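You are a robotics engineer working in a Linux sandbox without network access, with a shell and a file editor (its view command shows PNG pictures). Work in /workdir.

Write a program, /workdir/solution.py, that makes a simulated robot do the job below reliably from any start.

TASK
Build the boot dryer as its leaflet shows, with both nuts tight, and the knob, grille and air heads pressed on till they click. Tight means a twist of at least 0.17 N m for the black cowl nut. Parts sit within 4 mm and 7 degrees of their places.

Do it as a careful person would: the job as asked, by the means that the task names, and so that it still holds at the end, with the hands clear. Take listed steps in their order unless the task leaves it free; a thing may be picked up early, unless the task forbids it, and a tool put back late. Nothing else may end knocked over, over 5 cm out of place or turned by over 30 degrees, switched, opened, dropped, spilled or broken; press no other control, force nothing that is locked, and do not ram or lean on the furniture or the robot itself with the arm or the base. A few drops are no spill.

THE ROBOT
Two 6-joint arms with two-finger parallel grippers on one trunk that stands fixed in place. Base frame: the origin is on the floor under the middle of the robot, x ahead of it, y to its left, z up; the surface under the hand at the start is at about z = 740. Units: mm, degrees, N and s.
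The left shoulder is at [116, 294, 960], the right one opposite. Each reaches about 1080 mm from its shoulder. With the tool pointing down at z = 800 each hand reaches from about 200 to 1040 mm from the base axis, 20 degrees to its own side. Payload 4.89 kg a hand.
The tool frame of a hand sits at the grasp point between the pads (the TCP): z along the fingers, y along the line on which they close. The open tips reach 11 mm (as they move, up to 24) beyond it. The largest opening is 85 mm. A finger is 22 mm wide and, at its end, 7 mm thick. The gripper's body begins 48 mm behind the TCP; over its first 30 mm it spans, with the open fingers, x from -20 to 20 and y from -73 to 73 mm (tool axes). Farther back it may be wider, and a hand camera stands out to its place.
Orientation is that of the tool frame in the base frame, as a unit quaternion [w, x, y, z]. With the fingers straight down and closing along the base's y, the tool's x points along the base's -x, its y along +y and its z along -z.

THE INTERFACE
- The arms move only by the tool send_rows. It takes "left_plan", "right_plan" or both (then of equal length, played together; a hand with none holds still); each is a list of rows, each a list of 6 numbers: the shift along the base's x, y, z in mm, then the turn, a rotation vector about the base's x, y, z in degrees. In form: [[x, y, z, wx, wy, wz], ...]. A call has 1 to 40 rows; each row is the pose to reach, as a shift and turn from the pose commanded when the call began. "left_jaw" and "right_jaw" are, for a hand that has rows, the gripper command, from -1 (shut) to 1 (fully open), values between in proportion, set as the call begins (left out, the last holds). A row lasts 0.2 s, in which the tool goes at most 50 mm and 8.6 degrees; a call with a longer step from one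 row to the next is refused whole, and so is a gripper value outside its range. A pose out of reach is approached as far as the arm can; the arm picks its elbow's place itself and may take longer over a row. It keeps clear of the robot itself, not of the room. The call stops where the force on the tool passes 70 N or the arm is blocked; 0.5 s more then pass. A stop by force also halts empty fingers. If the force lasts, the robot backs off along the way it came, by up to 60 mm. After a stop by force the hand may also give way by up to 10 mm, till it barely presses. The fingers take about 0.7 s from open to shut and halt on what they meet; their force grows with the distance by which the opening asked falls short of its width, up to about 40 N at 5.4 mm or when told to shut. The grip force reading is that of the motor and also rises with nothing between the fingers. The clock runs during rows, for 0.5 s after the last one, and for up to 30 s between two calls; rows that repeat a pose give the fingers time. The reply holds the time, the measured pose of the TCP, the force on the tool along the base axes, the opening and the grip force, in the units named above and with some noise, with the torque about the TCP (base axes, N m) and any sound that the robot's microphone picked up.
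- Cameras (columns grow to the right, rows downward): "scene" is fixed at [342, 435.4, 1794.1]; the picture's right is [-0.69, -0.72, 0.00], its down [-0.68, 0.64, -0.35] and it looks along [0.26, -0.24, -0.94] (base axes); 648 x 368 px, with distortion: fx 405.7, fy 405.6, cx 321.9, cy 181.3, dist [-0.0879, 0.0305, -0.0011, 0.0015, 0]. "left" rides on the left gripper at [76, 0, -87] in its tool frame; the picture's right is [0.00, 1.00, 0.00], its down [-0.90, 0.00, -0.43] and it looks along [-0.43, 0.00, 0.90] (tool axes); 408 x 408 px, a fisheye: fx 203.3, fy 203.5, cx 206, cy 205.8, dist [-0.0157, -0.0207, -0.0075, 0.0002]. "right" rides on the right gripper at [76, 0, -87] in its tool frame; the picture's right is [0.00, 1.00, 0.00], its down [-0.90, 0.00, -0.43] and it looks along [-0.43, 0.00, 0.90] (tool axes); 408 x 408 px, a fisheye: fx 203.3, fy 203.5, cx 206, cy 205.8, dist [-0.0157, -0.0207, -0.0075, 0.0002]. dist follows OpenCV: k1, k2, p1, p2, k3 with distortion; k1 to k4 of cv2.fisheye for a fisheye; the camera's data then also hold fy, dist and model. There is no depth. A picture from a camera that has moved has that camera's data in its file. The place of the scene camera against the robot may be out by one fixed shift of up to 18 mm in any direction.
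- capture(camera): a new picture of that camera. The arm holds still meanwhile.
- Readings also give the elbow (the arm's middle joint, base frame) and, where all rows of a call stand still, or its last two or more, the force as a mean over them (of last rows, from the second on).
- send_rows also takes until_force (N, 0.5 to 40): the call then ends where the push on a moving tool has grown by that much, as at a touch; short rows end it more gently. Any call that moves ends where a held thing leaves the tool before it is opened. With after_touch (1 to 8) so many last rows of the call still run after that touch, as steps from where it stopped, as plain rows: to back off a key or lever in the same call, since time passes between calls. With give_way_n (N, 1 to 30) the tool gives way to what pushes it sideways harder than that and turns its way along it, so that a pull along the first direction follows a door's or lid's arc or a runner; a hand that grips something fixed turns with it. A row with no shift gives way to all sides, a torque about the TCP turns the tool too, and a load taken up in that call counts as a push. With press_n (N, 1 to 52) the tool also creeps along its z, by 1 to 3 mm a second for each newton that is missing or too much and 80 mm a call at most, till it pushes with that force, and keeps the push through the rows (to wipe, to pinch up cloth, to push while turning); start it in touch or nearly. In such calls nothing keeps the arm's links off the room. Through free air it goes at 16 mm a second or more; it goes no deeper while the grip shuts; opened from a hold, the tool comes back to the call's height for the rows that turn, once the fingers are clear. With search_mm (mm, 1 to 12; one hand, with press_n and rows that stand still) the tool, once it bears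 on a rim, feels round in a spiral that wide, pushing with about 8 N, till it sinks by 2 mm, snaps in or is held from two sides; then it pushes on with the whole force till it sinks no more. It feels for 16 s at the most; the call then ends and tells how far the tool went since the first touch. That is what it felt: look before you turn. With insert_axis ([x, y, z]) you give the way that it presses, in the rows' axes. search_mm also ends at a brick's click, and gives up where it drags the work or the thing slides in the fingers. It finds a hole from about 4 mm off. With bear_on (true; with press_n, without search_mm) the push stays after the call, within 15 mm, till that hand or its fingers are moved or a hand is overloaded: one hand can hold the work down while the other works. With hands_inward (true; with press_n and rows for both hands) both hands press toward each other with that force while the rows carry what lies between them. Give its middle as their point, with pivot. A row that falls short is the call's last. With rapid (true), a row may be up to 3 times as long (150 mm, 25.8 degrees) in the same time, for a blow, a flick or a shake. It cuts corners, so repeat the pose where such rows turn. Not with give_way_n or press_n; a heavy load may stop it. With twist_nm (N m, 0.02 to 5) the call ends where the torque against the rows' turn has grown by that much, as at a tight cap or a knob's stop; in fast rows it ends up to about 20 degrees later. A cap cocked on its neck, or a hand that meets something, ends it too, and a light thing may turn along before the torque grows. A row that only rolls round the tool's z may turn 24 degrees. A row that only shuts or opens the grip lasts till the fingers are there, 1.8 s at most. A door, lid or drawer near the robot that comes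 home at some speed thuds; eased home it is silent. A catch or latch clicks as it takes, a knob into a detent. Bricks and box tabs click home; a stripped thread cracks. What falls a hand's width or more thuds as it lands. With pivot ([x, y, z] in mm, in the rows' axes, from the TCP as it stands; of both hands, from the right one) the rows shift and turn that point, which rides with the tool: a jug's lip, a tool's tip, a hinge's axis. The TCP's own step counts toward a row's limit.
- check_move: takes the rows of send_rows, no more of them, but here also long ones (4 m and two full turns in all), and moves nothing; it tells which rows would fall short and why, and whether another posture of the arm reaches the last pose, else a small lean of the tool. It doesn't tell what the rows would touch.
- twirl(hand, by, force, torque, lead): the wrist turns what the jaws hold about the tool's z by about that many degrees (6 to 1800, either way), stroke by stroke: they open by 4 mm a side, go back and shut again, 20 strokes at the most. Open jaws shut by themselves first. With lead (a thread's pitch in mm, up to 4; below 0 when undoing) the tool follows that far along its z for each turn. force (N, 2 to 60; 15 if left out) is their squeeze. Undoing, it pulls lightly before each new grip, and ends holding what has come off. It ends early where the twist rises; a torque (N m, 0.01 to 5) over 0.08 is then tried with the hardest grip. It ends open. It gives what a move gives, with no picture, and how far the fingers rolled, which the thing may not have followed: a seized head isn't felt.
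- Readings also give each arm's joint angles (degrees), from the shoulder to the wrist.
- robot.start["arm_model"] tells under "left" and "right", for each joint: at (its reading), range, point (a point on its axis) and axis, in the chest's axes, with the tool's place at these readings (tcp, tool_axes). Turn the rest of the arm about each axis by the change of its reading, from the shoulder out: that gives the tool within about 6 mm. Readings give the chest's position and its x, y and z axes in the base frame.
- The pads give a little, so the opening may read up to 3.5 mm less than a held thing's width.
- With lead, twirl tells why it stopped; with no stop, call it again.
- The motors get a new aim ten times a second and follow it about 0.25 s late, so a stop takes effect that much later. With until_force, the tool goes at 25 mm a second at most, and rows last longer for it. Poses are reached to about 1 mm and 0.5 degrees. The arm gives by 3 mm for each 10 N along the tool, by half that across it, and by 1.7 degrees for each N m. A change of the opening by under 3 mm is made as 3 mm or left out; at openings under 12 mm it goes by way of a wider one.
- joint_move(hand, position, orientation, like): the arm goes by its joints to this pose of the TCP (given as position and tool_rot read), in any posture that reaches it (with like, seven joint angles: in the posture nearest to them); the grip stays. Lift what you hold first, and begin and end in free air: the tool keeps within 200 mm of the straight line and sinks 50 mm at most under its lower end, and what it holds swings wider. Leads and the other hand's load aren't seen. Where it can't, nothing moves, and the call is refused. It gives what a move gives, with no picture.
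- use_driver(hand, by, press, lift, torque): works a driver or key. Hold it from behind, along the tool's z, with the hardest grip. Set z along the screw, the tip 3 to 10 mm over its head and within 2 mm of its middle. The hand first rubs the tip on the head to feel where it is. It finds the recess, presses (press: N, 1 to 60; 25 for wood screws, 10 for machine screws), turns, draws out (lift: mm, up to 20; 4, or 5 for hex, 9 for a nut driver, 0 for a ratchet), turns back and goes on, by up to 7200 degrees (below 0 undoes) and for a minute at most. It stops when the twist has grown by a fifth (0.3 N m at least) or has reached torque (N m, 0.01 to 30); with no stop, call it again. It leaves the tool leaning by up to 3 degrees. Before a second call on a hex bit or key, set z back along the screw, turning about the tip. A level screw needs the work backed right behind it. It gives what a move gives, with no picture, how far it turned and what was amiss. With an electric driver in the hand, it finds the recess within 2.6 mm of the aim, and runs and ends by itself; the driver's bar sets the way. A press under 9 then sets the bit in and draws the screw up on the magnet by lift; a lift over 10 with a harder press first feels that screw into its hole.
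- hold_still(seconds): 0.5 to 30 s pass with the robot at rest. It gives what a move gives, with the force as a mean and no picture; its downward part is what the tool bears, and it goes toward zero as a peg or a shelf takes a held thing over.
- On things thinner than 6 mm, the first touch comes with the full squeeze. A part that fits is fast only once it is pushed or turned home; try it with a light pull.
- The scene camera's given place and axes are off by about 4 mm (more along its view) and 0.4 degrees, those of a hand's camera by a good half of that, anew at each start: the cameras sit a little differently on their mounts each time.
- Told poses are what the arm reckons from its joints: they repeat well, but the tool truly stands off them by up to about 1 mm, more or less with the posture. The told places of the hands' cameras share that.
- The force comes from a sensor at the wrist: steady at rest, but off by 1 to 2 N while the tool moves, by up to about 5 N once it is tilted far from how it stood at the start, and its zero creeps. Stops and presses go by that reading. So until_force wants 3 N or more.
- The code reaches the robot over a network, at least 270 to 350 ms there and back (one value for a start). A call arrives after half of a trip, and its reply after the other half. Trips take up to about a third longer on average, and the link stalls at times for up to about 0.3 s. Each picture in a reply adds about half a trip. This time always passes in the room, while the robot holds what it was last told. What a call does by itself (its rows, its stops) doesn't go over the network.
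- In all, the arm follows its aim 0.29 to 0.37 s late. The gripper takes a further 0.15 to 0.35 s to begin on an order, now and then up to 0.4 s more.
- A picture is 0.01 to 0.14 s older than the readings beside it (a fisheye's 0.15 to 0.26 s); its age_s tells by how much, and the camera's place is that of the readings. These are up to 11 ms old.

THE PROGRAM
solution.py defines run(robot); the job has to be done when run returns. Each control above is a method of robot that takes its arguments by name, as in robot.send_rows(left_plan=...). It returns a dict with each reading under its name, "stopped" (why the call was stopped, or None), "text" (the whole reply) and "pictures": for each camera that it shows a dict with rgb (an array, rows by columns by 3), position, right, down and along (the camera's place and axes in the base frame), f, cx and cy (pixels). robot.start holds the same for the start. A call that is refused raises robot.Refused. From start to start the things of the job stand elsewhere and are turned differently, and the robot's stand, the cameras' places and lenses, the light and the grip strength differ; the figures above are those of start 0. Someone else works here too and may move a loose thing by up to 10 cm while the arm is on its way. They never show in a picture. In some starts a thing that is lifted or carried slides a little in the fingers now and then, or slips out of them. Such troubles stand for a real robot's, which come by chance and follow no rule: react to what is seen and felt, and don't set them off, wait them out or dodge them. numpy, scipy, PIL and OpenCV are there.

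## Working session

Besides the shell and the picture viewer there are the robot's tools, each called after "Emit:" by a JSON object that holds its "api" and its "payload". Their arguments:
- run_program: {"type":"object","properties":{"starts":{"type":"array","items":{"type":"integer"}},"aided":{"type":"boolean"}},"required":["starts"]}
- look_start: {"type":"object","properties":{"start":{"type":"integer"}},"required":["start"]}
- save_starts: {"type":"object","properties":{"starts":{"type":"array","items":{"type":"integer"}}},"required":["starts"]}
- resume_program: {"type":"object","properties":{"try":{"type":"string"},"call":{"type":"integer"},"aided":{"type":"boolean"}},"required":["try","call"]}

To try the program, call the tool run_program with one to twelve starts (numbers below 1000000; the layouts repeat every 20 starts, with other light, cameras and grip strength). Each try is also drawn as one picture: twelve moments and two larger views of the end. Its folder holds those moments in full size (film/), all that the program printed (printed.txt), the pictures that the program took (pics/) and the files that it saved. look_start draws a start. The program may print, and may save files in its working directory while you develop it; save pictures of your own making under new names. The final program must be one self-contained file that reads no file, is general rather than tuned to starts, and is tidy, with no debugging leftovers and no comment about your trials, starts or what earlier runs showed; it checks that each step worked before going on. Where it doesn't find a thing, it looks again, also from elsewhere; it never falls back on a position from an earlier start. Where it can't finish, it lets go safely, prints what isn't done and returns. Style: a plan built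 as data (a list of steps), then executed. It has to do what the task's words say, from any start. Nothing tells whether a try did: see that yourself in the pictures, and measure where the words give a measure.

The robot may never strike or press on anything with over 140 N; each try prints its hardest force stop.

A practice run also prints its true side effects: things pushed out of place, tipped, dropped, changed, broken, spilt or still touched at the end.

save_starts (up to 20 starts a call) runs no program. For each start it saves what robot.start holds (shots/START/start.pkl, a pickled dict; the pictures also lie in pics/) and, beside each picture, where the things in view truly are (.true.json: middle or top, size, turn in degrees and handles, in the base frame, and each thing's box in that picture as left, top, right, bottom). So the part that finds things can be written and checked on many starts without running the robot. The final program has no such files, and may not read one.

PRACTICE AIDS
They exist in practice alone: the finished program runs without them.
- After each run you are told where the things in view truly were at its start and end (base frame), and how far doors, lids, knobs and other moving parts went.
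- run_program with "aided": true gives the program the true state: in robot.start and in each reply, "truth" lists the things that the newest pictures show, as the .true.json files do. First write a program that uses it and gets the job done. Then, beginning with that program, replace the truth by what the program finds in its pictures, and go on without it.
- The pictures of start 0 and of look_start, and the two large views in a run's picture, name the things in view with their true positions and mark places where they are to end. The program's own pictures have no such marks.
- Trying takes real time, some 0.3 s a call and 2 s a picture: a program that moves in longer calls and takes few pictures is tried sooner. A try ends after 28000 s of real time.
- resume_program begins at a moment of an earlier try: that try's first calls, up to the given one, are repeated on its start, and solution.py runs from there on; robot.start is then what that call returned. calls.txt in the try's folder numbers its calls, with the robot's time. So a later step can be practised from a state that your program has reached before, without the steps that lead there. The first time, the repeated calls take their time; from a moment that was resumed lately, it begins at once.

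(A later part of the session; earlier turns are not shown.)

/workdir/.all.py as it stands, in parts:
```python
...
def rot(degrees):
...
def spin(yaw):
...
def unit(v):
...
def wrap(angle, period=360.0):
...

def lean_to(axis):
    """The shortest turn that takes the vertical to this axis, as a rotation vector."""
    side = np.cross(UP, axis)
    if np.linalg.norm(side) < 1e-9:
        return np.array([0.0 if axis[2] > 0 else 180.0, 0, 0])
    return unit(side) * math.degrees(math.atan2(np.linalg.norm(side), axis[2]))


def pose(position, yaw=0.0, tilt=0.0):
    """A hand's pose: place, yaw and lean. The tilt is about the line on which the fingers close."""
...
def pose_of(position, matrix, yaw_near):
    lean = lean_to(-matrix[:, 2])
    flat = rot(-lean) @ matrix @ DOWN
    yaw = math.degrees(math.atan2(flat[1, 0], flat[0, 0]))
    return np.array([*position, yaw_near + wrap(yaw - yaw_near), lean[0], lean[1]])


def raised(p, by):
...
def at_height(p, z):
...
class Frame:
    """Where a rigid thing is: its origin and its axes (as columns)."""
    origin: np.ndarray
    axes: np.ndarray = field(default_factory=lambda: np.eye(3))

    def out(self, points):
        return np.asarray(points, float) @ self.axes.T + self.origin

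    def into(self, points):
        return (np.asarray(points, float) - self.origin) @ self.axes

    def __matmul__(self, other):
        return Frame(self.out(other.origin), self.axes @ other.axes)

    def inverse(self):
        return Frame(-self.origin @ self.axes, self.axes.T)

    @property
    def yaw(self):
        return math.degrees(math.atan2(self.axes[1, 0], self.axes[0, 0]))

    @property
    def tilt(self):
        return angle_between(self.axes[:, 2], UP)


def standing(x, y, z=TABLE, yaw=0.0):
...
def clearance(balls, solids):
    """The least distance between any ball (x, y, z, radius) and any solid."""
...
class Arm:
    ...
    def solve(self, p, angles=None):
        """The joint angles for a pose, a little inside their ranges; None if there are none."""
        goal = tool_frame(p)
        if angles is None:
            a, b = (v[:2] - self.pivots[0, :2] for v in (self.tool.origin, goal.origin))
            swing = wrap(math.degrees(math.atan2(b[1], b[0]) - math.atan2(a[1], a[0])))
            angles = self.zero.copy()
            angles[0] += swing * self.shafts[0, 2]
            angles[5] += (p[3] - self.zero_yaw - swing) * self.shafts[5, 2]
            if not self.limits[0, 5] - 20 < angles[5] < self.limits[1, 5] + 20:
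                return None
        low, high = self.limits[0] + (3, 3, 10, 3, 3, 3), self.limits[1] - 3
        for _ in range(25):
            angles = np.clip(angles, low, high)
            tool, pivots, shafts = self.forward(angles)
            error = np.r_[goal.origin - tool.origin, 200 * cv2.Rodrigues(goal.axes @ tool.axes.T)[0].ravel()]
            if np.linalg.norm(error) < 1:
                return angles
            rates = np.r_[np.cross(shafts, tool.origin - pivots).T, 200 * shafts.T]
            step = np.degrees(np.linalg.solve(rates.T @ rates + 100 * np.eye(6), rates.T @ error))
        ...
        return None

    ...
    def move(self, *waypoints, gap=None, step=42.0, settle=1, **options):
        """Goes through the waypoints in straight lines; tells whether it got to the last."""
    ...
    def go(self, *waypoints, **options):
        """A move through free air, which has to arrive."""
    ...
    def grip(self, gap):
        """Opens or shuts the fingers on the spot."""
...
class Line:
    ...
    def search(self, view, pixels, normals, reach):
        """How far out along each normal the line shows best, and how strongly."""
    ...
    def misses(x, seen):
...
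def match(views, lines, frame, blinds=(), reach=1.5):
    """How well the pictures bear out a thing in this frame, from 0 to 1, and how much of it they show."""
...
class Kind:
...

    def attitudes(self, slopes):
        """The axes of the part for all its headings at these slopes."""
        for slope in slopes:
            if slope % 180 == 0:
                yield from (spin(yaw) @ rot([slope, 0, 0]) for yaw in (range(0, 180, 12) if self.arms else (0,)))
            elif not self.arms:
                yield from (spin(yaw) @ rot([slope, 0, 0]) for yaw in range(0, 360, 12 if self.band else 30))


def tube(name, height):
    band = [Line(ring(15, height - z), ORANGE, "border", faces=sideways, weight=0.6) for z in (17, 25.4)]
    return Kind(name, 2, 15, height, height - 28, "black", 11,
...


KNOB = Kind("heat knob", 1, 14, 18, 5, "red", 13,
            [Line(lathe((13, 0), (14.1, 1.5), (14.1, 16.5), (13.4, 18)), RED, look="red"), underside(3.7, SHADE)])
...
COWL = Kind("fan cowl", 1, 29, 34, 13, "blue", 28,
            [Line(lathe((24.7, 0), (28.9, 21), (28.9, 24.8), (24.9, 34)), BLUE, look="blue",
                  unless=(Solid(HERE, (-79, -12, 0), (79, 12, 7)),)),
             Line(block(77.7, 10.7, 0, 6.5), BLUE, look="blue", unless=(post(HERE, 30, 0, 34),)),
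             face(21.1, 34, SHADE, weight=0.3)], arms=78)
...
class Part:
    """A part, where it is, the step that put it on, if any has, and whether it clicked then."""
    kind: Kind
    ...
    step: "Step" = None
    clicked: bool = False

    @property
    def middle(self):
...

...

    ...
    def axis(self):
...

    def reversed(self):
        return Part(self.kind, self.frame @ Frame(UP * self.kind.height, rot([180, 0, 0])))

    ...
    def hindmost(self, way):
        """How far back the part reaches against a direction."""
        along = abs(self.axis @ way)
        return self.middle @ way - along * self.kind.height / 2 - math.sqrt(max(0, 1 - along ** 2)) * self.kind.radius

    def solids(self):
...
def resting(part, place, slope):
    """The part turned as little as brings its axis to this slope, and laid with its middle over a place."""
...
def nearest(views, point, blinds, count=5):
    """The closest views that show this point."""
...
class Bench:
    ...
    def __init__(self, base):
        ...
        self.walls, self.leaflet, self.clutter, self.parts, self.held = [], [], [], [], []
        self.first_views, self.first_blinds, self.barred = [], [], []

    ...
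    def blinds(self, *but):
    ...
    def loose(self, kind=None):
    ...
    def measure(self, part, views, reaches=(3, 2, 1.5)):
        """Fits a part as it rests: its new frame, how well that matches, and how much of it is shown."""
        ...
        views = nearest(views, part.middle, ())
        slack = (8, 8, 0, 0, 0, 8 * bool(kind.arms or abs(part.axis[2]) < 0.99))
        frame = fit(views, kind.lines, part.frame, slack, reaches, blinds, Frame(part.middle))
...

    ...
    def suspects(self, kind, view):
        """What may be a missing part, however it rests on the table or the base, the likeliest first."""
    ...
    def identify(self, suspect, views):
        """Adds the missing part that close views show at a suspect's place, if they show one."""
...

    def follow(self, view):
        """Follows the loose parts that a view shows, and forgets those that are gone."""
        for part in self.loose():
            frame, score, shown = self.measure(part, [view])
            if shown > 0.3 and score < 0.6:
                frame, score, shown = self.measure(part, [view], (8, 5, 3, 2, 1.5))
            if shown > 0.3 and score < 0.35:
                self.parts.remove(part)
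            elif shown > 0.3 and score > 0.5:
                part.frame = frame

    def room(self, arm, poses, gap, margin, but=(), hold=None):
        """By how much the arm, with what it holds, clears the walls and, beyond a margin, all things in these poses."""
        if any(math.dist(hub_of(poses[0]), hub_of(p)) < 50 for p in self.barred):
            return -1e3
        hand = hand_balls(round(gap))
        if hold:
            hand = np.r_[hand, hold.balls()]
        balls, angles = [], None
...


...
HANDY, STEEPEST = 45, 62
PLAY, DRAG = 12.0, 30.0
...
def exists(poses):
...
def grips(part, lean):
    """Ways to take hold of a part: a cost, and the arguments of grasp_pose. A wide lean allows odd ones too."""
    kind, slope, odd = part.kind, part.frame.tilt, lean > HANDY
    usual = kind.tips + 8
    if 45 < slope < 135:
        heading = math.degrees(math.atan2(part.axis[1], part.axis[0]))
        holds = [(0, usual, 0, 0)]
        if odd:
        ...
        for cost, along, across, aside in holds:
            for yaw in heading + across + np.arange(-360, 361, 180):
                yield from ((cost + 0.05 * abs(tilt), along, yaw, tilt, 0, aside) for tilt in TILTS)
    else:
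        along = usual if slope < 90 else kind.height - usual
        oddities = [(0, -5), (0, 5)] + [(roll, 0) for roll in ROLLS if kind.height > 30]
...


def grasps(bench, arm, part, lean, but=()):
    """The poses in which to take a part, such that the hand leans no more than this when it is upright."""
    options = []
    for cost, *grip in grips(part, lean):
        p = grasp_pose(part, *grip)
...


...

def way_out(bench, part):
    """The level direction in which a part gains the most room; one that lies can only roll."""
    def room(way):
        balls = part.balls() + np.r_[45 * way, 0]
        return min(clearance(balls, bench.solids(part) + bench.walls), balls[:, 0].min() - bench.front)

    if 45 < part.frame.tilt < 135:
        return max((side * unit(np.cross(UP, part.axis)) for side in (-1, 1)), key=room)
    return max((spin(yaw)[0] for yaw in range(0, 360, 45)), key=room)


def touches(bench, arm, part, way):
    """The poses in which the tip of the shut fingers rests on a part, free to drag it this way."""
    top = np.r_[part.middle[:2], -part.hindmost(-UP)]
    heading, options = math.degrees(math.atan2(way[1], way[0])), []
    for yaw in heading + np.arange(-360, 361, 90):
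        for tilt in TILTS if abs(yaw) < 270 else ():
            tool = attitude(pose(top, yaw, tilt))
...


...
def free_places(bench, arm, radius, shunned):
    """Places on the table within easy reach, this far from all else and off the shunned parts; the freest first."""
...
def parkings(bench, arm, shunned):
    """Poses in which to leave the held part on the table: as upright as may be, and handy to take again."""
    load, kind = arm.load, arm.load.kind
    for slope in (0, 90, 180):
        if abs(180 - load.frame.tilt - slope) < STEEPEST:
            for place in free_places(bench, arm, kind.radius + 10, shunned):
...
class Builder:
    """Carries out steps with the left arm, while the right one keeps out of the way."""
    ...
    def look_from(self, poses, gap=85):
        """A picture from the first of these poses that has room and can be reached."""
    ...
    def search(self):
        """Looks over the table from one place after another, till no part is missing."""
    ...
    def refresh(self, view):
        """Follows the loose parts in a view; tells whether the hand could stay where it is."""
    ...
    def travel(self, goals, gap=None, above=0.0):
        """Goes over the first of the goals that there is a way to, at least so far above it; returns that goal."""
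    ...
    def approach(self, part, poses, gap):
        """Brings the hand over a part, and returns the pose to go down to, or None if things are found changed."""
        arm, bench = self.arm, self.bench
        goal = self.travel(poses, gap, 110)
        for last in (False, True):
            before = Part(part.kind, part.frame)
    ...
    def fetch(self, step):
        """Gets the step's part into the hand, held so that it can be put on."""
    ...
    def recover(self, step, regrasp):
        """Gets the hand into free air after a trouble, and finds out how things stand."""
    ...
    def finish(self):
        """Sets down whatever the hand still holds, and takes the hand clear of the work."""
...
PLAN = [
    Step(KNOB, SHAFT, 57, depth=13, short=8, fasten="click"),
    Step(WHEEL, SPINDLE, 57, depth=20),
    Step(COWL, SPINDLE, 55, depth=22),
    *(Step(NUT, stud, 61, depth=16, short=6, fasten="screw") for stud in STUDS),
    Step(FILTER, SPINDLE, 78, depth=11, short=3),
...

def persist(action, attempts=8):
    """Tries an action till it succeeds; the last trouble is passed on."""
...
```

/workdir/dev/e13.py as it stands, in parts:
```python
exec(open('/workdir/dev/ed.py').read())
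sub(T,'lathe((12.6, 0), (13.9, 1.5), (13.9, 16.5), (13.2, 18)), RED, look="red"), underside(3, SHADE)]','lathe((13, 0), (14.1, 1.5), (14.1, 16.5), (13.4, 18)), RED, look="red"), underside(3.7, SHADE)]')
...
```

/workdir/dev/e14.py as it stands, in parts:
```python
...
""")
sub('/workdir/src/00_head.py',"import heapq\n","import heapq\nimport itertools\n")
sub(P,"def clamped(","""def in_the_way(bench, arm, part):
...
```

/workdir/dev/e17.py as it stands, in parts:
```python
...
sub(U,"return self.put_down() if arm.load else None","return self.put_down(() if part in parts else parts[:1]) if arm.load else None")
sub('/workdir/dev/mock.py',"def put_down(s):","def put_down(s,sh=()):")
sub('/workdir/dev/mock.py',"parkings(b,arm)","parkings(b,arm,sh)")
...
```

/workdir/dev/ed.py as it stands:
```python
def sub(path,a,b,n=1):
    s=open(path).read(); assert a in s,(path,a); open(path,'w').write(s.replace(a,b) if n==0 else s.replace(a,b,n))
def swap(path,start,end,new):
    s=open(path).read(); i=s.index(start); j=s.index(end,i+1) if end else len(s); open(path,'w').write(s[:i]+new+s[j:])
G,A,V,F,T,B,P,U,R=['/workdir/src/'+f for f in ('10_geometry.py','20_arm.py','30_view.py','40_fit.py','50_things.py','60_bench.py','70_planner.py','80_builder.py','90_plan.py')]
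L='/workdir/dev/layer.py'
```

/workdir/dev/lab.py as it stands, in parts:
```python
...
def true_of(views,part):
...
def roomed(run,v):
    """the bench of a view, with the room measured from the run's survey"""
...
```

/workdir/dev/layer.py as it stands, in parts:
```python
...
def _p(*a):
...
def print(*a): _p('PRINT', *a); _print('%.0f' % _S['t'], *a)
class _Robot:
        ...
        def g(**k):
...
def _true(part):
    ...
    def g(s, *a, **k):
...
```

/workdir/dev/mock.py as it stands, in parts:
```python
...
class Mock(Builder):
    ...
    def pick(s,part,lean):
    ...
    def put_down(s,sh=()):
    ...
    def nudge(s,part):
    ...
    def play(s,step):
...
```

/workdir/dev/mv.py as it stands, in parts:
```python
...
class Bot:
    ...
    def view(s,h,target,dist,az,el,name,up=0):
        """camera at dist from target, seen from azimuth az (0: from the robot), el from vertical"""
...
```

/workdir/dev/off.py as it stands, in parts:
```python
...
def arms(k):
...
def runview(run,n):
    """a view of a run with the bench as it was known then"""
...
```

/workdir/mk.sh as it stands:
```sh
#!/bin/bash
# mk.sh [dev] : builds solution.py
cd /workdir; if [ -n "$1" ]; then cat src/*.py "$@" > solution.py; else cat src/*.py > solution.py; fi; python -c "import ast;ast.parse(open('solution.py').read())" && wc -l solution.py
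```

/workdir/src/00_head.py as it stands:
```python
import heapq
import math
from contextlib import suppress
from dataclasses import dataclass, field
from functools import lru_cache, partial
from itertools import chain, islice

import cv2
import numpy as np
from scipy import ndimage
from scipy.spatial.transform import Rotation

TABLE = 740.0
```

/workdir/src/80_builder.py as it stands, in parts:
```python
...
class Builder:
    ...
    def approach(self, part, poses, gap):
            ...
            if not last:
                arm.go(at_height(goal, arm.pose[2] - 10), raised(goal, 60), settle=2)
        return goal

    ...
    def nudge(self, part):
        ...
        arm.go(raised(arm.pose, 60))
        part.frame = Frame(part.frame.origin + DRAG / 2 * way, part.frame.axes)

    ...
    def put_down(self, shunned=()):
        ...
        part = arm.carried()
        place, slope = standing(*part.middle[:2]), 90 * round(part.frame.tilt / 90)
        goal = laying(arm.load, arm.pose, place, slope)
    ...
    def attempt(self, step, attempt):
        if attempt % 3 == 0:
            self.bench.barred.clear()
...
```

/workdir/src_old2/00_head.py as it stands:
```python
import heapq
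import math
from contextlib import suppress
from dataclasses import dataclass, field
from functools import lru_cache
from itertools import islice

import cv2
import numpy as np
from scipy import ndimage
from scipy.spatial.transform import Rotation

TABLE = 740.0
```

View /workdir/pics/a.png

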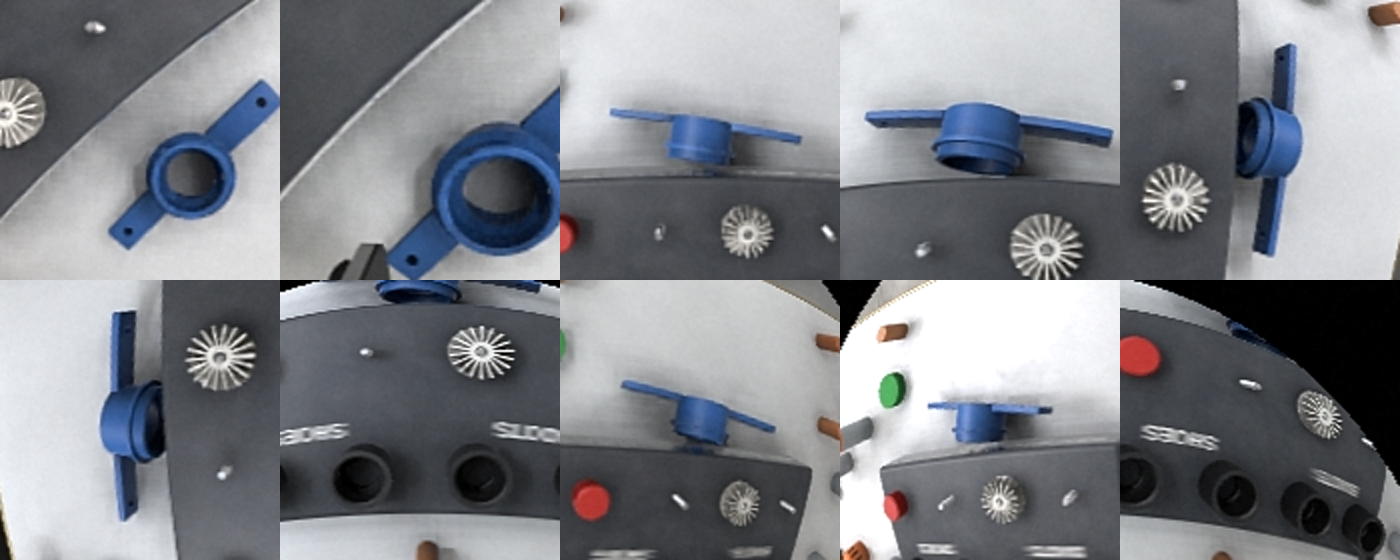

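```bash
cd /workdir && rm -rf src_old3 && cp -r src src_old3 && cat > dev/e18.py <<'E'
exec(open('/workdir/dev/ed.py').read())
sub('/workdir/src/00_head.py','import chain, islice','import chain, islice, takewhile')
# things
sub(T,'''            if slope % 180 == 0:
                yield from (spin(yaw) @ rot([slope, 0, 0]) for yaw in (range(0, 180, 12) if self.arms else (0,)))
            elif not self.arms:
                yield from (spin(yaw) @ rot([slope, 0, 0]) for yaw in range(0, 360, 12 if self.band else 30))
''','''            if slope % 180 == 0:
                yaws = range(0, 180, 12) if self.arms else (0,)
            else:
                yaws = range(0, 360, 12 if self.band or self.arms else 30)
            yield from (spin(yaw) @ rot([slope, 0, 0]) for yaw in yaws)
''')
sub(T,'''    def reversed(self):''','''    @property
    def lying(self):
        return 45 < self.frame.tilt < 135

    def reversed(self):''')
sub(T,'''        along = abs(self.axis @ way)
        return self.middle @ way - along * self.kind.height / 2 - math.sqrt(max(0, 1 - along ** 2)) * self.kind.radius
''','''        kind, (x, y, z) = self.kind, np.abs(way @ self.frame.axes)
        body = self.middle @ way - z * kind.height / 2 - math.hypot(x, y) * kind.radius
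        return min(body, self.frame.origin @ way - x * kind.arms)
''')
# bench
sub(B,'self.first_views, self.first_blinds, self.barred = [], [], []','self.first_views, self.first_blinds, self.barred, self.misses = [], [], [], []')
swap(B,'    def follow(self, view):','    def room(','''    def follow(self, view):
        """Follows the loose parts that a view shows, and forgets those that are gone.

        A part that was missed from here before, and then found at that very place, is kept.
        """
        for part in self.loose():
            frame, score, shown = self.measure(part, [view])
            if shown > 0.3 and score < 0.6:
                frame, score, shown = self.measure(part, [view], (8, 5, 3, 2, 1.5))
            sight = np.r_[view.eye, part.middle]
            if shown > 0.3 and score > 0.5:
                part.frame = frame
            elif (shown > 0.3 and score < 0.35 and nearest([view], part.middle, self.blinds(part))
                  and all(math.dist(sight, miss) > 12 for miss in self.misses)):
                self.parts.remove(part)
                self.misses.append(sight)

''')
sub(B,'slack = (8, 8, 0, 0, 0, 8 * bool(kind.arms or abs(part.axis[2]) < 0.99))','slack = (8, 8, 0, 0, 0, 8 * bool(kind.arms or abs(part.axis[2]) < 0.99))')
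# planner
sub(P,'    if 45 < slope < 135:\n        heading','    if part.lying:\n        heading')
sub(P,'kind, slope, odd = part.kind, part.frame.tilt, lean > HANDY','kind, odd = part.kind, lean > HANDY')
sub(P,'along = usual if slope < 90 else','along = usual if part.axis[2] > 0 else')
swap(P,'def way_out(','def touches(','''def way_out(bench, part):
    """The level direction in which a part gets into the open soonest; one that lies goes lengthwise or rolls."""
    solids = bench.solids(part) + bench.walls

    def room(shift):
        balls = part.balls() + np.r_[shift, 0]
        return min(clearance(balls, solids), balls[:, 0].min() - bench.front)

    def promise(way):
        least = min(1, room(0 * way)) - 2
        rooms = takewhile(lambda r: r > least, (room(far * way) for far in range(15, 200, 15)))
        return max((min(r, 70) - 2 * n for n, r in enumerate(rooms)), default=-1e3)

    return max((spin(heading_of(part.axis) + turn)[:, 0] for turn in range(0, 360, 90 if part.lying else 45)), key=promise)


''')
sub(P,'heading = math.degrees(math.atan2(part.axis[1], part.axis[0]))\n        holds','holds')
sub(P,'for yaw in heading + across + np.arange','for yaw in heading_of(part.axis) + across + np.arange')
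sub(P,'''    heading, options = math.degrees(math.atan2(way[1], way[0])), []
    for yaw in heading + np.arange''','''    options = []
    for yaw in heading_of(way) + np.arange''')
sub(G,'def lean_to(','''def heading_of(v):
    return math.degrees(math.atan2(v[1], v[0]))


def lean_to(''')
sub(G,'yaw = math.degrees(math.atan2(flat[1, 0], flat[0, 0]))','yaw = heading_of(flat[:, 0])')
sub(G,'return math.degrees(math.atan2(self.axes[1, 0], self.axes[0, 0]))','return heading_of(self.axes[:, 0])')
sub(A,'swing = wrap(math.degrees(math.atan2(b[1], b[0]) - math.atan2(a[1], a[0])))','swing = wrap(heading_of(b) - heading_of(a))')
sub(P,'''    for slope in (0, 90, 180):
        if abs(180''','''    for slope in (0, 60, 90, 180) if kind.arms else (0, 90, 180):
        if abs(180''')
sub(P,'''as upright as may be, and handy to take again."""''','''as upright as may be, and handy to take again.

    A part with arms that cannot be stood up is let go aslant, so that it tips onto its foot.
    """''')
# builder
sub(U,'place, slope = standing(*part.middle[:2]), 90 * round(part.frame.tilt / 90)','place, slope = standing(*part.middle[:2]), 30 * round(part.frame.tilt / 30)')
sub(U,'''                arm.go(at_height(goal, arm.pose[2] - 10), raised(goal, 60), settle=2)
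        return goal''','''                wider = [g for g in (gap + PLAY, gap + 2 * PLAY)
                         if part.lying and 2 * PLAY < g <= 85 and bench.room(arm, [goal], g, 2, (part,)) > 0]
                arm.go(at_height(goal, arm.pose[2] - 10), raised(goal, 60), gap=max(wider, default=gap), settle=2)
        return goal''')
sub(U,'''        part.frame = Frame(part.frame.origin + DRAG / 2 * way, part.frame.axes)''','''        rolls = part.lying and abs(way @ part.axis) < 0.5
        part.frame = Frame(part.frame.origin + DRAG * way / (1 + rolls), part.frame.axes)''')
sub(U,'if attempt % 3 == 0:','if attempt % 5 == 0:')
sub(R,'attempts=8','attempts=10')
E
python dev/e18.py && grep -n "put_down" src/80_builder.py | head -3 && cat dev/mock.py | head -60 && cat dev/t56.py
```

```text
210:    def put_down(self, shunned=()):
235:                    return self.put_down(() if part in parts else parts[:1]) if arm.load else None
252:                self.put_down()
from t26 import *
class Mock(Builder):
    def __init__(s,b,arm): s.bench,s.arm,s.out=b,arm,[]
    def route(s,goals,gap,above):
        for g in islice(goals,6):
            if next(routes(s.bench,s.arm,g,gap,g[2]+above),None) is not None: return g
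        raise Trouble('no way')
    def pick(s,part,lean):
        b,arm=s.bench,s.arm; g=s.route(grasps(b,arm,part,lean),part.kind.opening,110)
        if slant(part,g)>1 or np.linalg.norm(g[4:])>1: s.out.append(f'{part.kind.name.split()[-1][:5]} s{slant(part,g):.0f}t{np.linalg.norm(g[4:]):.0f}')
        arm.gap=arm.grasped=part.width(attitude(g)[:,1]); arm.load=clamped(part,tool_frame(g),arm.gap); b.parts.remove(part); arm.pose=g
    def put_down(s,sh=()):
        b,arm=s.bench,s.arm; p=s.route(parkings(b,arm,sh),arm.gap,30)
        arm.pose=p; b.parts.append(arm.carried()); s.out.append(f'->{b.parts[-1].frame.tilt:.0f}'); arm.load=None; arm.pose=raised(p,70)
    def nudge(s,part):
        b,arm=s.bench,s.arm; way=way_out(b,part); g=s.route(touches(b,arm,part,way),0,110); s.out.append(f'N t{np.linalg.norm(g[4:]):.0f}')
        part.frame=Frame(part.frame.origin+12*way,part.frame.axes); arm.pose=raised(g,60)
    def play(s,step):
        try:
            s.fetch(step); g=s.route(seatings(s.bench,s.arm,step),s.arm.gap,step.depth+HOVER); s.arm.pose=raised(g,60); ok=True
        except Trouble as t: s.out.append(str(t)); ok=False
        s.arm.load=None; return ok
from mock import *
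for k in map(int,sys.argv[1:]):
    b,arm=bench_of(k); M=Mock(b,arm); t=time.time()
    for step in PLAN:
        M.play(step); b.parts.append(Part(step.kind,b.seat(step),step))
    print(k,round(time.time()-t),'s','; '.join(M.out),flush=True)
```

```bash
cd /workdir && cat > dev/e19.py <<'E'
exec(open('/workdir/dev/ed.py').read())
sub(U,'''                wider = [g for g in (gap + PLAY, gap + 2 * PLAY)
                         if part.lying and 2 * PLAY < g <= 85 and bench.room(arm, [goal], g, 2, (part,)) > 0]
                arm.go(at_height(goal, arm.pose[2] - 10), raised(goal, 60), gap=max(wider, default=gap), settle=2)
''','''                wider = [min(85, gap + more) for more in (PLAY, 2 * PLAY) if gap and part.lying]
                gap = max([gap] + [g for g in wider if bench.room(arm, [goal], g, 2, (part,)) > 0])
                arm.go(at_height(goal, arm.pose[2] - 10), raised(goal, 60), gap=gap, settle=2)
''')
sub(U,'''        """Brings the hand over a part, and returns the pose to go down to, or None if things are found changed."""''',
'''        """Brings the hand over a part, and returns the pose to go down to, or None if things are found changed.

        Over a part that lies, and so may roll, open fingers open wider where there is room.
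        """''')
sub(U,'place, slope = standing(*part.middle[:2]), 30 * round(part.frame.tilt / 30)','place, slope = standing(*part.middle[:2]), min(part.kind.slopes, key=lambda s: abs(s - part.frame.tilt))')
sub(P,'for slope in (0, 60, 90, 180) if kind.arms else (0, 90, 180):','for slope in kind.slopes:')
sub(P,'''as upright as may be, and handy to take again.

    A part with arms that cannot be stood up is let go aslant, so that it tips onto its foot.
    """''','''as upright as may be, and handy to take again."""''')
sub(T,'''    @property
    def tries(self):''','''    @property
    def slopes(self):
        """The slopes of its axis at which to let go of it on the table; aslant on an arm, it tips onto its foot."""
        return (0, 60, 90, 180) if self.arms else (0, 90, 180)

    @property
    def tries(self):''')
E
python dev/e19.py && cat > dev/t62.py <<'E'
from mock import *
exec(open('/workdir/dev/lab.py').read())
run='019_start131'
for n in (31,32,33,34,36,37):
    v=runview(run,n); b=roomed(run,v); t=time.time()
    S=b.suspects(COWL,v)
    for p in S: print(n,p.middle,p.axis,np.round(match([v], COWL.lines, p.frame, b.blinds()),2),round(time.time()-t,1))
vs=[runview(run,n) for n in (32,33,34)]
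p=b.suspects(COWL,vs[1])[0]; b.identify(p,vs); print([(q.middle,q.frame.axes) for q in b.loose(COWL)], vs[0].truth and true_of(vs,p))
# the false miss
run='019_start126'; v=runview(run,9); b=roomed(run,v); n=len(b.parts); b.follow(v); print(n,len(b.parts))
E
cd dev && OMP_NUM_THREADS=1 python t62.py; cat t26.py; cat t54.py
```

```text
31 [468.48 200.86 769.  ] [ 0.99 -0.15 -0.  ] [0.66 0.55] 1.7
36 [468.14 203.94 769.  ] [ 0.99 -0.13 -0.  ] [0.7  0.39] 0.9
37 [468.21 202.49 769.  ] [ 0.99 -0.13 -0.  ] [0.47 0.36] 1.0
from off import *
def play(b,arm,step,out):
    """offline fetch + seat"""
    name=step.kind.name.split()[-1]
    for _ in range(10):
        if not arm.load:
            parts=b.loose(step.kind); sl={p:g for p in parts for g in islice(grasps(b,arm,p,step.lean),1)}
            if sl: part=min(sl,key=lambda p:slant(p,sl[p])); g=sl[part]
            else:
                for part in chain(parts,(p for q in parts for p in in_the_way(b,arm,q))):
                    g=next((g for l in (45,135,180) for g in grasps(b,arm,part,l)),None)
                    if g is not None: break
                else: out.append('NOGRASP '+name); b.parts.remove(parts[0]); return False
            if not sl or slant(part,g)>1: out.append(f'{part.kind.name.split()[-1]}{"" if sl else "*"} s{slant(part,g):.0f} t{np.linalg.norm(g[4:]):.0f}')
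            arm.gap=arm.grasped=part.width(attitude(g)[:,1]); arm.load=clamped(part,tool_frame(g),arm.gap); b.parts.remove(part); arm.pose=g
        elif arm.load.kind is step.kind and 180-arm.load.frame.tilt<step.lean+5 and (s:=next(seatings(b,arm,step),None)) is not None:
            if next(routes(b,arm,s,arm.gap,s[2]+step.depth+HOVER),None) is None: out.append('NOROUTE '+name)
            arm.pose=raised(s,60); arm.load=None; return True
        else:
            p=next(parkings(b,arm),None)
            if p is None: out.append('NOPLACE '+name); arm.load=None; return False
            if next(routes(b,arm,p,arm.gap,p[2]+30),None) is None: out.append('NOROUTE2 '+name)
            arm.pose=p; b.parts.append(arm.carried()); out.append(f'->{b.parts[-1].frame.tilt:.0f}'); arm.load=None; arm.pose=raised(p,70)
    out.append('LOOP'); arm.load=None; return False
def bench_of(k):
    A,st,vs,B,Lf,bl=scene(k); vs=vs[2:]
    b=Bench(B); path=f'/workdir/data/{k}/bench.pkl'
    if not os.path.exists(path):
        b.measure_room(vs)
        for kind in KINDS: b.find(kind,vs)
        b.measure_clutter(vs)
        pickle.dump((b.xs,b.ys,b.front,[[(s.frame.origin,s.frame.axes,s.low,s.high) for s in L] for L in (b.walls,b.leaflet,b.clutter)],[(p.kind.name,p.frame.origin,p.frame.axes) for p in b.parts]),open(path,'wb'))
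    b.xs,b.ys,b.front,S,P=pickle.load(open(path,'rb'))
    b.walls,b.leaflet,b.clutter=[[Solid(Frame(o,x),lo,hi) for o,x,lo,hi in L] for L in S]
    b.parts=[Part(KIND[n],Frame(o,x)) for n,o,x in P]
    return b,A['left']
if __name__=='__main__':
  for k in map(int,sys.argv[1:]):
    b,arm=bench_of(k); out=[]; t=time.time()
    for step in PLAN:
        play(b,arm,step,out); b.parts.append(Part(step.kind,b.seat(step),step))
    print(k,round(time.time()-t),'s','; '.join(out),flush=True)
from mock import *
rng=np.random.default_rng(int(sys.argv[1]))
for k in map(int,sys.argv[2:]):
    b,arm=bench_of(k); home=arm.pose.copy()
    for i,step in enumerate(PLAN):
        part=b.loose(step.kind)[0]
        if i in (0,3,8,11,13,16):
          for where in ('base','base','wall','leaf'):
            keep=list(b.parts); frames=[p.frame for p in keep]; b.parts=[p for p in keep if p.step or p.kind is not step.kind]; r=step.kind.radius
            for _ in range(200):
                slope=90 if step.kind.height>20 or rng.random()<.5 else 180*rng.integers(2)
                if where=='base':
                    side=rng.integers(3); o,n=[((-80,rng.uniform(-140,140)),180),((rng.uniform(-80,80),145),90),((rng.uniform(-80,80),-145),270)][side]; o=b.base.out([*o,0])
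                elif where=='wall': o,n=np.array([rng.uniform(b.front+60,850),b.walls[1].low[1],0]),270
                else: L=b.leaflet[0].frame; o,n=L.out([0,rng.uniform(-210,210),0]),180+L.yaw
                f=Frame(np.zeros(3),spin(n+rng.normal(0,8 if step.kind.band else 50))@rot([slope-.01*np.sign(slope-1),0,0]))
                q=resting(Part(step.kind,f),standing(*o[:2]),slope); N=spin(n)[:,0]
                q.frame.origin+=N*(o@N-q.hindmost(N)+rng.uniform(0.5,8))
                if clearance(q.balls(),b.solids()+b.walls)>0 and q.middle[0]>b.front+15: break
            b.parts.append(q); t=time.time(); arm.pose=home.copy(); M=Mock(b,arm); at=(q.middle-b.base.origin)[:2].round(); ok=M.play(step)
            print(k,'ok ' if ok else 'BAD',step.kind.name.split()[-1],where,slope,at,'%.0fs'%(time.time()-t),'; '.join(M.out),flush=True)
            b.parts=keep
            for p,f in zip(keep,frames): p.frame=f
        b.parts.remove(part); b.parts.append(Part(step.kind,b.seat(step),step))Traceback (most recent call last):
  File "/workdir/dev/t62.py", line 9, in <module>
    p=b.suspects(COWL,vs[1])[0]; b.identify(p,vs); print([(q.middle,q.frame.axes) for q in b.loose(COWL)], vs[0].truth and true_of(vs,p))
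      ~~~~~~~~~~~~~~~~~~~~~~^^^
IndexError: list index out of range
```

```bash
cd /workdir && cat > dev/e20.py <<'E'
exec(open('/workdir/dev/ed.py').read())
swap(T,'    def attitudes(self, slopes):','def tube(','''    def attitudes(self, slopes):
        """The axes of the part for all its headings at these slopes; on its side, a part rolls onto one of its arms."""
        for slope in slopes:
            if slope % 180 == 0:
                yaws, rolls = range(0, 180, 12) if self.arms else (0,), (0,)
            else:
                yaws, rolls = range(0, 360, 12 if self.band or self.arms else 30), (-13, 13) if self.arms else (0,)
            yield from (spin(yaw) @ rot([slope, 0, 0]) @ spin(roll) for yaw in yaws for roll in rolls)


''')
E
python dev/e20.py; cd dev && OMP_NUM_THREADS=1 python t62.py
```

```text
31 [468.47 200.66 769.  ] [ 0.99 -0.13 -0.  ] [0.67 0.55] 2.1
36 [467.33 196.64 769.  ] [ 0.99 -0.13 -0.  ] [0.64 0.4 ] 1.5
36 [464.87 173.68 824.  ] [ 0.99 -0.13 -0.  ] [0.54 0.52] 1.5
37 [468.02 202.68 769.  ] [ 0.99 -0.12 -0.  ] [0.55 0.35] 1.3Traceback (most recent call last):
  File "/workdir/dev/t62.py", line 9, in <module>
    p=b.suspects(COWL,vs[1])[0]; b.identify(p,vs); print([(q.middle,q.frame.axes) for q in b.loose(COWL)], vs[0].truth and true_of(vs,p))
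      ~~~~~~~~~~~~~~~~~~~~~~^^^
IndexError: list index out of range
```

```bash
cd /workdir && sed -i 's/^p=b.suspects(COWL,vs\[1\])\[0\];/p=b.suspects(COWL,runview(run,31))[0]; t=time.time();/; s/for n in (31,32,33,34,36,37)/for n in (31,)/' dev/t62.py && cat >> dev/t62.py <<'E'
run='019_start131'; v=runview(run,31); b=roomed(run,v); p=b.suspects(COWL,v)[0]; t=time.time(); b.identify(p,vs); print(time.time()-t)
b.first_views=[]
arm=v.arm; arm.load=None
M=Mock(b,arm); print(M.play(PLAN[2]),M.out)
v=runview(run,31); b=roomed(run,v); b.parts.append(resting(Part(COWL,Frame(np.zeros(3),spin(20)@rot([180,0,0]))),standing(400,200),180))
M=Mock(b,arm); print(M.play(PLAN[2]),M.out)
E
cd dev && OMP_NUM_THREADS=1 python t62.py; (OMP_NUM_THREADS=1 python t54.py 1 3 | grep -v "^. ok" &  OMP_NUM_THREADS=1 python t54.py 2 6 | grep -v "^. ok"; wait)
```

```text
31 [468.47 200.66 769.  ] [ 0.99 -0.13 -0.  ] [0.67 0.55] 2.3
[(array([469.  , 200.27, 768.78]), array([[ 0.13, -0.18,  0.97],
       [ 0.97, -0.17, -0.16],
       [ 0.2 ,  0.97,  0.15]]))] {'name': 'fan cowl', 'centre': [469.0, 200.0, 768.0], 'size': [156.0, 58.0, 34.0], 'yaw': -97.0, 'tilt': 81, 'foot_top_z': [722.0, 813.0]}
19 19
6.871191024780273
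True ['cowl s81t0', '->60', 'cowl s23t37']
True ['cowl s120t60', '->60', 'cowl s0t60']
3 BAD tube wall 90 [ 71. 423.] 70s N t30; N t30; N t22; N t22; N t22; N t22; N t22; N t22; N t22; N t22; N t22; N t22; the short air tube could not be taken
3 BAD tube wall 90 [  9. 419.] 92s N t22; N t30; N t15; N t15; N t15; N t15; N t15; N t15; N t15; N t15; N t15; N t22; the long air tube could not be taken
6 BAD nut wall 90 [-12. 423.] 16s N t60; no way
6 BAD tube wall 90 [-193.  425.] 87s N t30; N t30; N t30; N t30; N t30; N t30; N t30; N t30; N t30; N t30; N t30; N t30; the short air tube could not be taken
6 BAD tube leaf 90 [148.  38.] 63s N t0; N t0; N t0; N t0; N t0; N t0; N t0; N t0; N t0; N t0; N t0; N t0; the short air tube could not be taken
6 BAD tube wall 90 [-187.  415.] 32s N t30; N t30; N t30; the long air tube is out of reach
```

```bash
cd /workdir && sed -i 's/(0, 60, 90, 180) if self.arms/(0, 30, 60, 90, 180) if self.arms/' src/50_things.py && python - <<'E'
exec(open('/workdir/dev/ed.py').read())
sub('/workdir/dev/mock.py',"s.out.append(f'N t{np.linalg.norm(g[4:]):.0f}')","s.out.append(f'N{heading_of(way):.0f}t{np.linalg.norm(g[4:]):.0f}')")
sub('/workdir/dev/mock.py',"+12*way","+(15 if part.lying and abs(way@part.axis)<.5 else 30)*way")
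E
cd dev; (OMP_NUM_THREADS=1 python t54.py 1 3 | grep  "BAD\|N" &  OMP_NUM_THREADS=1 python t54.py 2 6 | grep "BAD\|N"; wait) | cut -c1-220
```

```text
3 ok  nut base 90 [-99.   5.] 6s N161t8; nut s90t7; ->90; nut s45t45; ->0
3 ok  tube base 90 [ 23. 169.] 17s N171t0; N171t0; N171t0; tube s90t0; ->90; tube s45t45; ->0
3 ok  tube base 90 [-107.  -80.] 14s N167t8; ->0; tube s150t60; ->90; tube s30t60
3 ok  tube wall 90 [ 71. 423.] 33s N-92t30; N-92t30; N-2t22; N-92t22; N-2t22; N-92t22; tube s45t45; ->0
3 ok  tube leaf 90 [128. 110.] 11s N-177t0; N93t8; tube s60t30; ->0
3 BAD tube wall 90 [  9. 419.] 82s N-86t22; N-86t22; N4t15; N-176t15; N4t15; N-176t15; N4t15; N-176t15; N4t15; N-176t15; N4t15; N-176t15; the long air tube could not be taken
3 ok  tube leaf 90 [134. -63.] 19s N-177t15; N-87t0; tube s105t15; ->90; tube s38t52; ->0
6 ok  knob base 90 [-97.  88.] 5s N-123t8; knob s45t45; ->0
6 ok  nut base 90 [  29. -165.] 10s N-54t0; ->0; ->0; nut s30t60; ->0
6 BAD nut wall 90 [-12. 423.] 14s N-137t60; no way
6 ok  cartridge base 90 [-26. 170.] 14s N66t15; ->0; ->0; cartr s90t0; ->90; cartr s45t45; ->0
6 ok  tube base 90 [   9. -165.] 15s N-177t0; N-177t0; tube s38t52; ->0
6 BAD tube wall 90 [-193.  425.] 73s N-89t30; N1t30; N-179t30; N1t30; N-179t30; N1t30; N-179t30; N1t30; N-179t30; N1t30; N-179t30; N1t30; the short air tube could not be taken
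6 ok  tube leaf 90 [148.  38.] 34s N-176t0; N-176t0; N-86t0; N-86t0; N-86t0; N-86t0; N-86t0; tube s105t15; ->90; tube s30t60
6 ok  tube base 90 [  18. -170.] 16s N-2t30; tube s90t0; ->90; tube s38t52; ->0
6 BAD tube wall 90 [-187.  415.] 17s N-8t30; the long air tube is out of reach
6 ok  tube leaf 90 [135.  98.] 11s N-173t0; tube s68t22; ->90; tube s30t60
```

```bash
cd /workdir && cat > dev/e21.py <<'E'
exec(open('/workdir/dev/ed.py').read())
sub(P,'''        return max((min(r, 70) - 2 * n for n, r in enumerate(rooms)), default=-1e3)
''','''        return max((min(r, 70) - 2 * n for n, r in enumerate(rooms)), default=-1e3) - 50 * (way @ part.dragged < -0.5)
''')
sub(T,'''    """A part, where it is, the step that put it on, if any has, and whether it clicked then."""''',
'''    """A part, where it is, the step that put it on, whether it clicked then, and the way it was last dragged."""''')
sub(T,'''    clicked: bool = False
''','''    clicked: bool = False
    dragged: tuple = (0, 0, 0)
''')
sub(U,'''        part.frame = Frame(part.frame.origin + DRAG * way / (1 + rolls), part.frame.axes)''','''        part.frame, part.dragged = Frame(part.frame.origin + DRAG * way / (1 + rolls), part.frame.axes), way''')
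sub('/workdir/dev/mock.py',"; arm.pose=raised(g,60)\n    def play","; part.dragged=way; arm.pose=raised(g,60)\n    def play")
E
python dev/e21.py; cat > dev/hN.py <<'E'
import random
_approach = Builder.approach
def _approach2(B, part, *a):
    m = part.middle; r = _approach(B, part, *a)
    _p('  shifted', part.kind.name, part.middle - m, 'gap', B.arm.gap)
    return r
Builder.approach = _approach2
_way_out = way_out
def _run(robot):
    global way_out
    B = Builder(robot); persist(B.survey); arm, bench = B.arm, B.bench
    for step in (PLAN[11], PLAN[7], PLAN[15], PLAN[0], PLAN[2]):
        try:
            B.fetch(step)
            kind = step.kind
            place = free_places(bench, arm, 30, ())[0]
            if kind is COWL:
                B.put_down()
            elif kind is not KNOB:
                g = B.travel([pose(place.origin + (0, 0, kind.tips + 60), arm.pose[3])], above=10)
                arm.go(g); arm.go(pose(g[:3], g[3], 25))
                arm.grip(arm.gap + 14); arm.move(raised(arm.pose, 80)); arm.load, bench.held = None, []
                B.search()
            else: B.put_down()
            part = min(bench.loose(kind), key=lambda p: math.dist(p.middle, place.origin))
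            for n in range(2):
                if part not in bench.parts: part = min(bench.loose(kind), key=lambda p: math.dist(p.middle, part.middle))
                way = unit(part.axis * (1, 1, 0)) * (1, -1)[n] if part.lying else spin(90 * n)[:, 0]
                way_out = lambda b, p: way
                _p('WAY', way, part.lying)
                if exists(touches(bench, arm, part, way)): B.nudge(part)
                B.refresh(B.look_from([pose(part.middle + (0, 0, 110), arm.pose[3])]))
                _p('   after', part in bench.parts, part.middle, part.axis, _true(part))
            way_out = _way_out
            if part in bench.parts and part.lying:
                for lean in (HANDY, 135, 180):
                    if exists(grasps(bench, arm, part, lean)):
                        B.pick(part, lean)
                        if arm.load: B.put_down()
                        break
        except Trouble as t:
            print('FAILED', step.kind.name, t)
            with suppress(Trouble): B.recover(step, True)
    B.finish()
E
./mk.sh dev/layer.py dev/hN.py
```

```text
1938 solution.py
```

Emit:
{"api": "run_program", "payload": {"starts": [126,104], "aided": true}}

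```text
start 126: the program ran to its end; ended at 330 s after 158 calls; force stops 0; side effects: none; picture: runs/020_start126/film.png
truly, at the start (base frame, mm): fan wheel middle [476.0, 212.0, 747.0], turned -149.0 degrees; fan cowl middle [478.0, 344.0, 757.0], turned 94.0 degrees; dust filter middle [474.0, 110.0, 748.0], turned -99.0 degrees; cedar cartridge middle [706.0, 531.0, 761.0], turned 1.0 degrees; long air tube middle [616.0, 390.0, 810.0], turned 62.0 degrees; cedar cartridge middle [543.0, -163.0, 761.0], turned -123.0 degrees; long air tube middle [596.0, -117.0, 810.0], turned 112.0 degrees; cedar cartridge middle [764.0, 390.0, 761.0], turned 156.0 degrees; short air tube middle [720.0, 392.0, 785.0], turned 93.0 degrees; cedar cartridge middle [799.0, 118.0, 761.0], turned 169.0 degrees; short air tube middle [891.0, -34.0, 785.0], turned 137.0 degrees; fan grille middle [537.0, -19.0, 749.0], turned -50.0 degrees; heat knob middle [559.0, 421.0, 749.0], turned -88.0 degrees; black cowl nut middle [802.0, 509.0, 747.0], turned 89.0 degrees; black cowl nut middle [460.0, -39.0, 747.0], turned -27.0 degrees; air head middle [682.0, 454.0, 762.0], turned 51.0 degrees
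truly, at the end (base frame, mm): fan wheel middle [476.0, 212.0, 747.0], turned -149.0 degrees; fan cowl middle [478.0, 344.0, 757.0], turned 94.0 degrees; dust filter middle [474.0, 110.0, 748.0], turned -99.0 degrees; cedar cartridge middle [706.0, 531.0, 761.0], turned 1.0 degrees; long air tube middle [616.0, 390.0, 810.0], turned 62.0 degrees; cedar cartridge middle [577.0, -184.0, 750.0], turned 105.0 degrees; long air tube middle [596.0, -117.0, 810.0], turned 112.0 degrees; cedar cartridge middle [760.0, 394.0, 761.0], turned 156.0 degrees; short air tube middle [510.0, -115.0, 754.0], turned 164.0 degrees; cedar cartridge middle [799.0, 118.0, 761.0], turned 169.0 degrees; short air tube middle [891.0, -34.0, 785.0], turned 137.0 degrees; fan grille middle [537.0, -17.0, 749.0], turned -50.0 degrees; heat knob middle [559.0, 421.0, 749.0], turned -88.0 degrees; black cowl nut middle [802.0, 509.0, 747.0], turned 89.0 degrees; black cowl nut middle [460.0, -39.0, 747.0], turned -27.0 degrees; air head middle [682.0, 454.0, 762.0], turned 51.0 degrees
275 FAILED cedar cartridge the left arm did not get through: stopped in row 5 (left hand): the arm was blocked (forearm on something outside); the commanded pose is now the measured one
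277 FAILED air head there is no free way
305 FAILED heat knob there is no free way
309 FAILED fan cowl there is no free way

start 104: the program ran to its end; ended at 117 s after 48 calls; force stops 0; side effects: none; picture: runs/020_start104/film.png
truly, at the start (base frame, mm): fan wheel middle [486.0, 11.0, 747.0], turned -169.0 degrees; fan cowl middle [392.0, 231.0, 757.0], turned 89.0 degrees; dust filter middle [639.0, 528.0, 748.0], turned -155.0 degrees; cedar cartridge middle [487.0, 232.0, 761.0], turned -132.0 degrees; long air tube middle [696.0, 393.0, 810.0], turned 151.0 degrees; cedar cartridge middle [739.0, -23.0, 761.0], turned 110.0 degrees; long air tube middle [500.0, -125.0, 810.0], turned -88.0 degrees; cedar cartridge middle [463.0, 303.0, 761.0], turned -35.0 degrees; short air tube middle [494.0, 531.0, 785.0], turned -164.0 degrees; cedar cartridge middle [552.0, -108.0, 761.0], turned 74.0 degrees; short air tube middle [444.0, -86.0, 785.0], turned 32.0 degrees; fan grille middle [671.0, -135.0, 749.0], turned -105.0 degrees; heat knob middle [414.0, 26.0, 749.0], turned 135.0 degrees; black cowl nut middle [608.0, 425.0, 747.0], turned -62.0 degrees; black cowl nut middle [694.0, -56.0, 747.0], turned -73.0 degrees; air head middle [555.0, 374.0, 762.0], turned 91.0 degrees
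truly, at the end (base frame, mm): fan wheel middle [486.0, 11.0, 747.0], turned -169.0 degrees; fan cowl middle [392.0, 231.0, 757.0], turned 89.0 degrees; dust filter middle [639.0, 528.0, 748.0], turned -155.0 degrees; cedar cartridge middle [487.0, 232.0, 761.0], turned -132.0 degrees; long air tube middle [696.0, 393.0, 810.0], turned 151.0 degrees; cedar cartridge middle [739.0, -23.0, 761.0], turned 110.0 degrees; long air tube middle [500.0, -125.0, 810.0], turned -88.0 degrees; cedar cartridge middle [463.0, 303.0, 761.0], turned -35.0 degrees; cedar cartridge middle [552.0, -108.0, 761.0], turned 74.0 degrees; short air tube middle [459.0, 384.0, 785.0], turned 32.0 degrees; fan grille middle [671.0, -135.0, 749.0], turned -105.0 degrees; heat knob middle [414.0, 26.0, 749.0], turned 135.0 degrees; black cowl nut middle [608.0, 425.0, 747.0], turned -62.0 degrees; black cowl nut middle [694.0, -56.0, 747.0], turned -73.0 degrees; air head middle [555.0, 374.0, 762.0], turned 91.0 degrees; air head middle [532.0, -211.0, 762.0], turned 13.0 degrees
67 FAILED short air tube the left arm did not get through: stopped in row 5 (left hand): the arm was blocked (forearm on something outside); the commanded pose is now the measured one
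68 FAILED cedar cartridge there is no free way
90 FAILED air head there is no free way
93 FAILED heat knob there is no free way
96 FAILED fan cowl there is no free way
```

```bash
cd /workdir && cat runs/020_start104/log.txt | sed 's/  */ /g' | cut -c1-260 | head -24; echo; awk '$1>=190 && $1<=280' runs/020_start126/log.txt | sed 's/  */ /g' | cut -c1-220 | grep -v "until_f\|lower err"; sed -n 28,42p runs/020_start104/calls.txt | cut -c1-200
```

```text
 36 #28 survey [624.1 148.9 739.2] -0.1 mount [ 1.5 0.8 -5.2 -0.2 0. -0.2] missing []
 53 #33 shifted short air tube [0. 0.6 0. ] gap 42.4
 58 #34 until_f=5 z 824.8 F [-0.4, -0.4, 0.9] Mz 0.01 gap 42.4 | None | None 
 58 #34 lower err [ 0.5 -0.1] -> [-0.3 0.6 -0.3]
 59 #35 pick True short air tube [444.4 -86.5 785. ] tilt 0 hand [444.1 -85.9 824.8 89.8 0.2 -0.3] gap 30.0 true [-0.4 0.5 0. ] t0
 67 #39 z 862.4 F [0.5, -0.5, 0.1] Mz -0.02 gap 30.0 | stopped in row 5 (left hand): the arm was blocked (forearm on something outside) | None {'the left forearm leant on something, up to 52 N': ''}
 67 #39 PRINT FAILED short air tube the left arm did not get through: stopped in row 5 (left hand): the arm was blocked (forearm on something outside); the commanded pose is now the measured one
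 68 #40 z 874.1 F [-0.2, -0.4, 0.7] Mz 0.0 gap 30.0 | stopped in row 3 (left hand): the arm was blocked | None {'the left forearm leant on something, up to 22 N': ''}
 68 #40 put down short air tube
 68 #40 put down short air tube
 68 #40 PRINT FAILED cedar cartridge there is no free way
 90 #41 put down short air tube
 90 #41 put down short air tube
 90 #41 PRINT FAILED air head there is no free way
 93 #42 put down short air tube
 93 #42 put down short air tube
 93 #42 PRINT FAILED heat knob there is no free way
 96 #43 put down short air tube
 96 #43 put down short air tube
 96 #43 PRINT FAILED fan cowl there is no free way
 98 #44 put down short air tube
 98 #44 put down short air tube
 107 #45 until_f=4 z 916.1 F [0.2, -0.6, 0.6] Mz 0.01 gap 30.0 | None | None {'the left forearm leant on something, up to 31 N': ''}
 113 #46 until_f=4 z 825.9 F [0.2, -0.4, 1.6] Mz 0.0 gap 30.0 | stopped in row 26 (left hand): touch | None {'the left forearm leant on something, up to 5 N': ''}

 196 #108 FOUND v24 cedar cartridge [ 576. -182.4 750. ] axis [-97. -26. 0.] tilt 90 m 0.81 true [ 1. -1.6 -0. ] t90
 196 #108 searched []
 196 #108 after False [ 506.5 -143.4 785. ] [-0. -0. 1.] true [ 35.5 62.4 -30. ] t90
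 196 #108 WAY [-1. 0.2 0. ] True
 206 #113 shifted short air tube [0.7 0.1 0. ] gap 0.0
 216 #116 press_n=4 insert_=[0, 0, -1] z 794.9 F [2.5, -0.7, 3.2] Mz -0.05 gap 0.0 | None | None 
 218 #117 nudge short air tube [542.7 -81.1 755. ] -> [513.8 -75.3 755. ] hand [525.9 -78.1 854. -11.5 -3.3 -14.4] true [ 2.2 -1.7 -1. ] t90
 223 #122 after True [516.5 -75.9 755. ] [ 1. -0.2 -0. ] true [-0.5 -1.1 -1. ] t90
 233 #128 shifted short air tube [0.4 0.4 0. ] gap 66.5
 239 #130 pick True short air tube [516.9 -75.5 755. ] tilt 90 hand [491.7 -70.5 769.6 -11.1 3.1 15. ] gap 29.3 true [ 0.1 -0.5 -0. ] t90
 239 #130 put down short air tube
 245 #134 load v30 slid [-0.6 0. -1.5] turn [ 0. -0.5 0. ] m 0.60 true [ 0.2 -0.8 -1.5] t90
 253 #138 laid [ 509.8 -114.2 755. ] slope 90 hand [ 502.7 -140. 839.9 75. -15.1 4. ]
 263 #144 shifted cedar cartridge [-0.8 0.1 0. ] gap 32.4
 269 #146 pick True cedar cartridge [762.9 392. 761. ] tilt 0 hand [762.9 392.8 795.7 75. 0. 0. ] gap 19.7 true [-0.9 -2. 0. ] t1
 275 #150 z 831.4 F [0.6, -0.1, -1.3] Mz -0.02 gap 19.7 | stopped in row 5 (left hand): the arm was blocked (forearm on something outside) | None {'the left forearm leant on something, up to 30 N': ''}
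 275 #150 PRINT FAILED cedar cartridge the left arm did not get through: stopped in row 5 (left hand): the arm was blocked (forearm on something outside); the commanded pose is now the measured one
 277 #151 put down cedar cartridge
 277 #151 put down cedar cartridge
 277 #151 PRINT FAILED air head there is no free way
28 36.6 s capture
29 46.5 s check_move
30 50.5 s send_rows
31 50.8 s capture
32 53.2 s send_rows
33 53.6 s capture
34 57.7 s send_rows
35 59.3 s send_rows
36 59.8 s check_move
37 64.2 s send_rows
38 65.6 s send_rows
39 67.2 s send_rows
40 68.5 s send_rows
41 90.3 s send_rows
42 92.9 s send_rows
```

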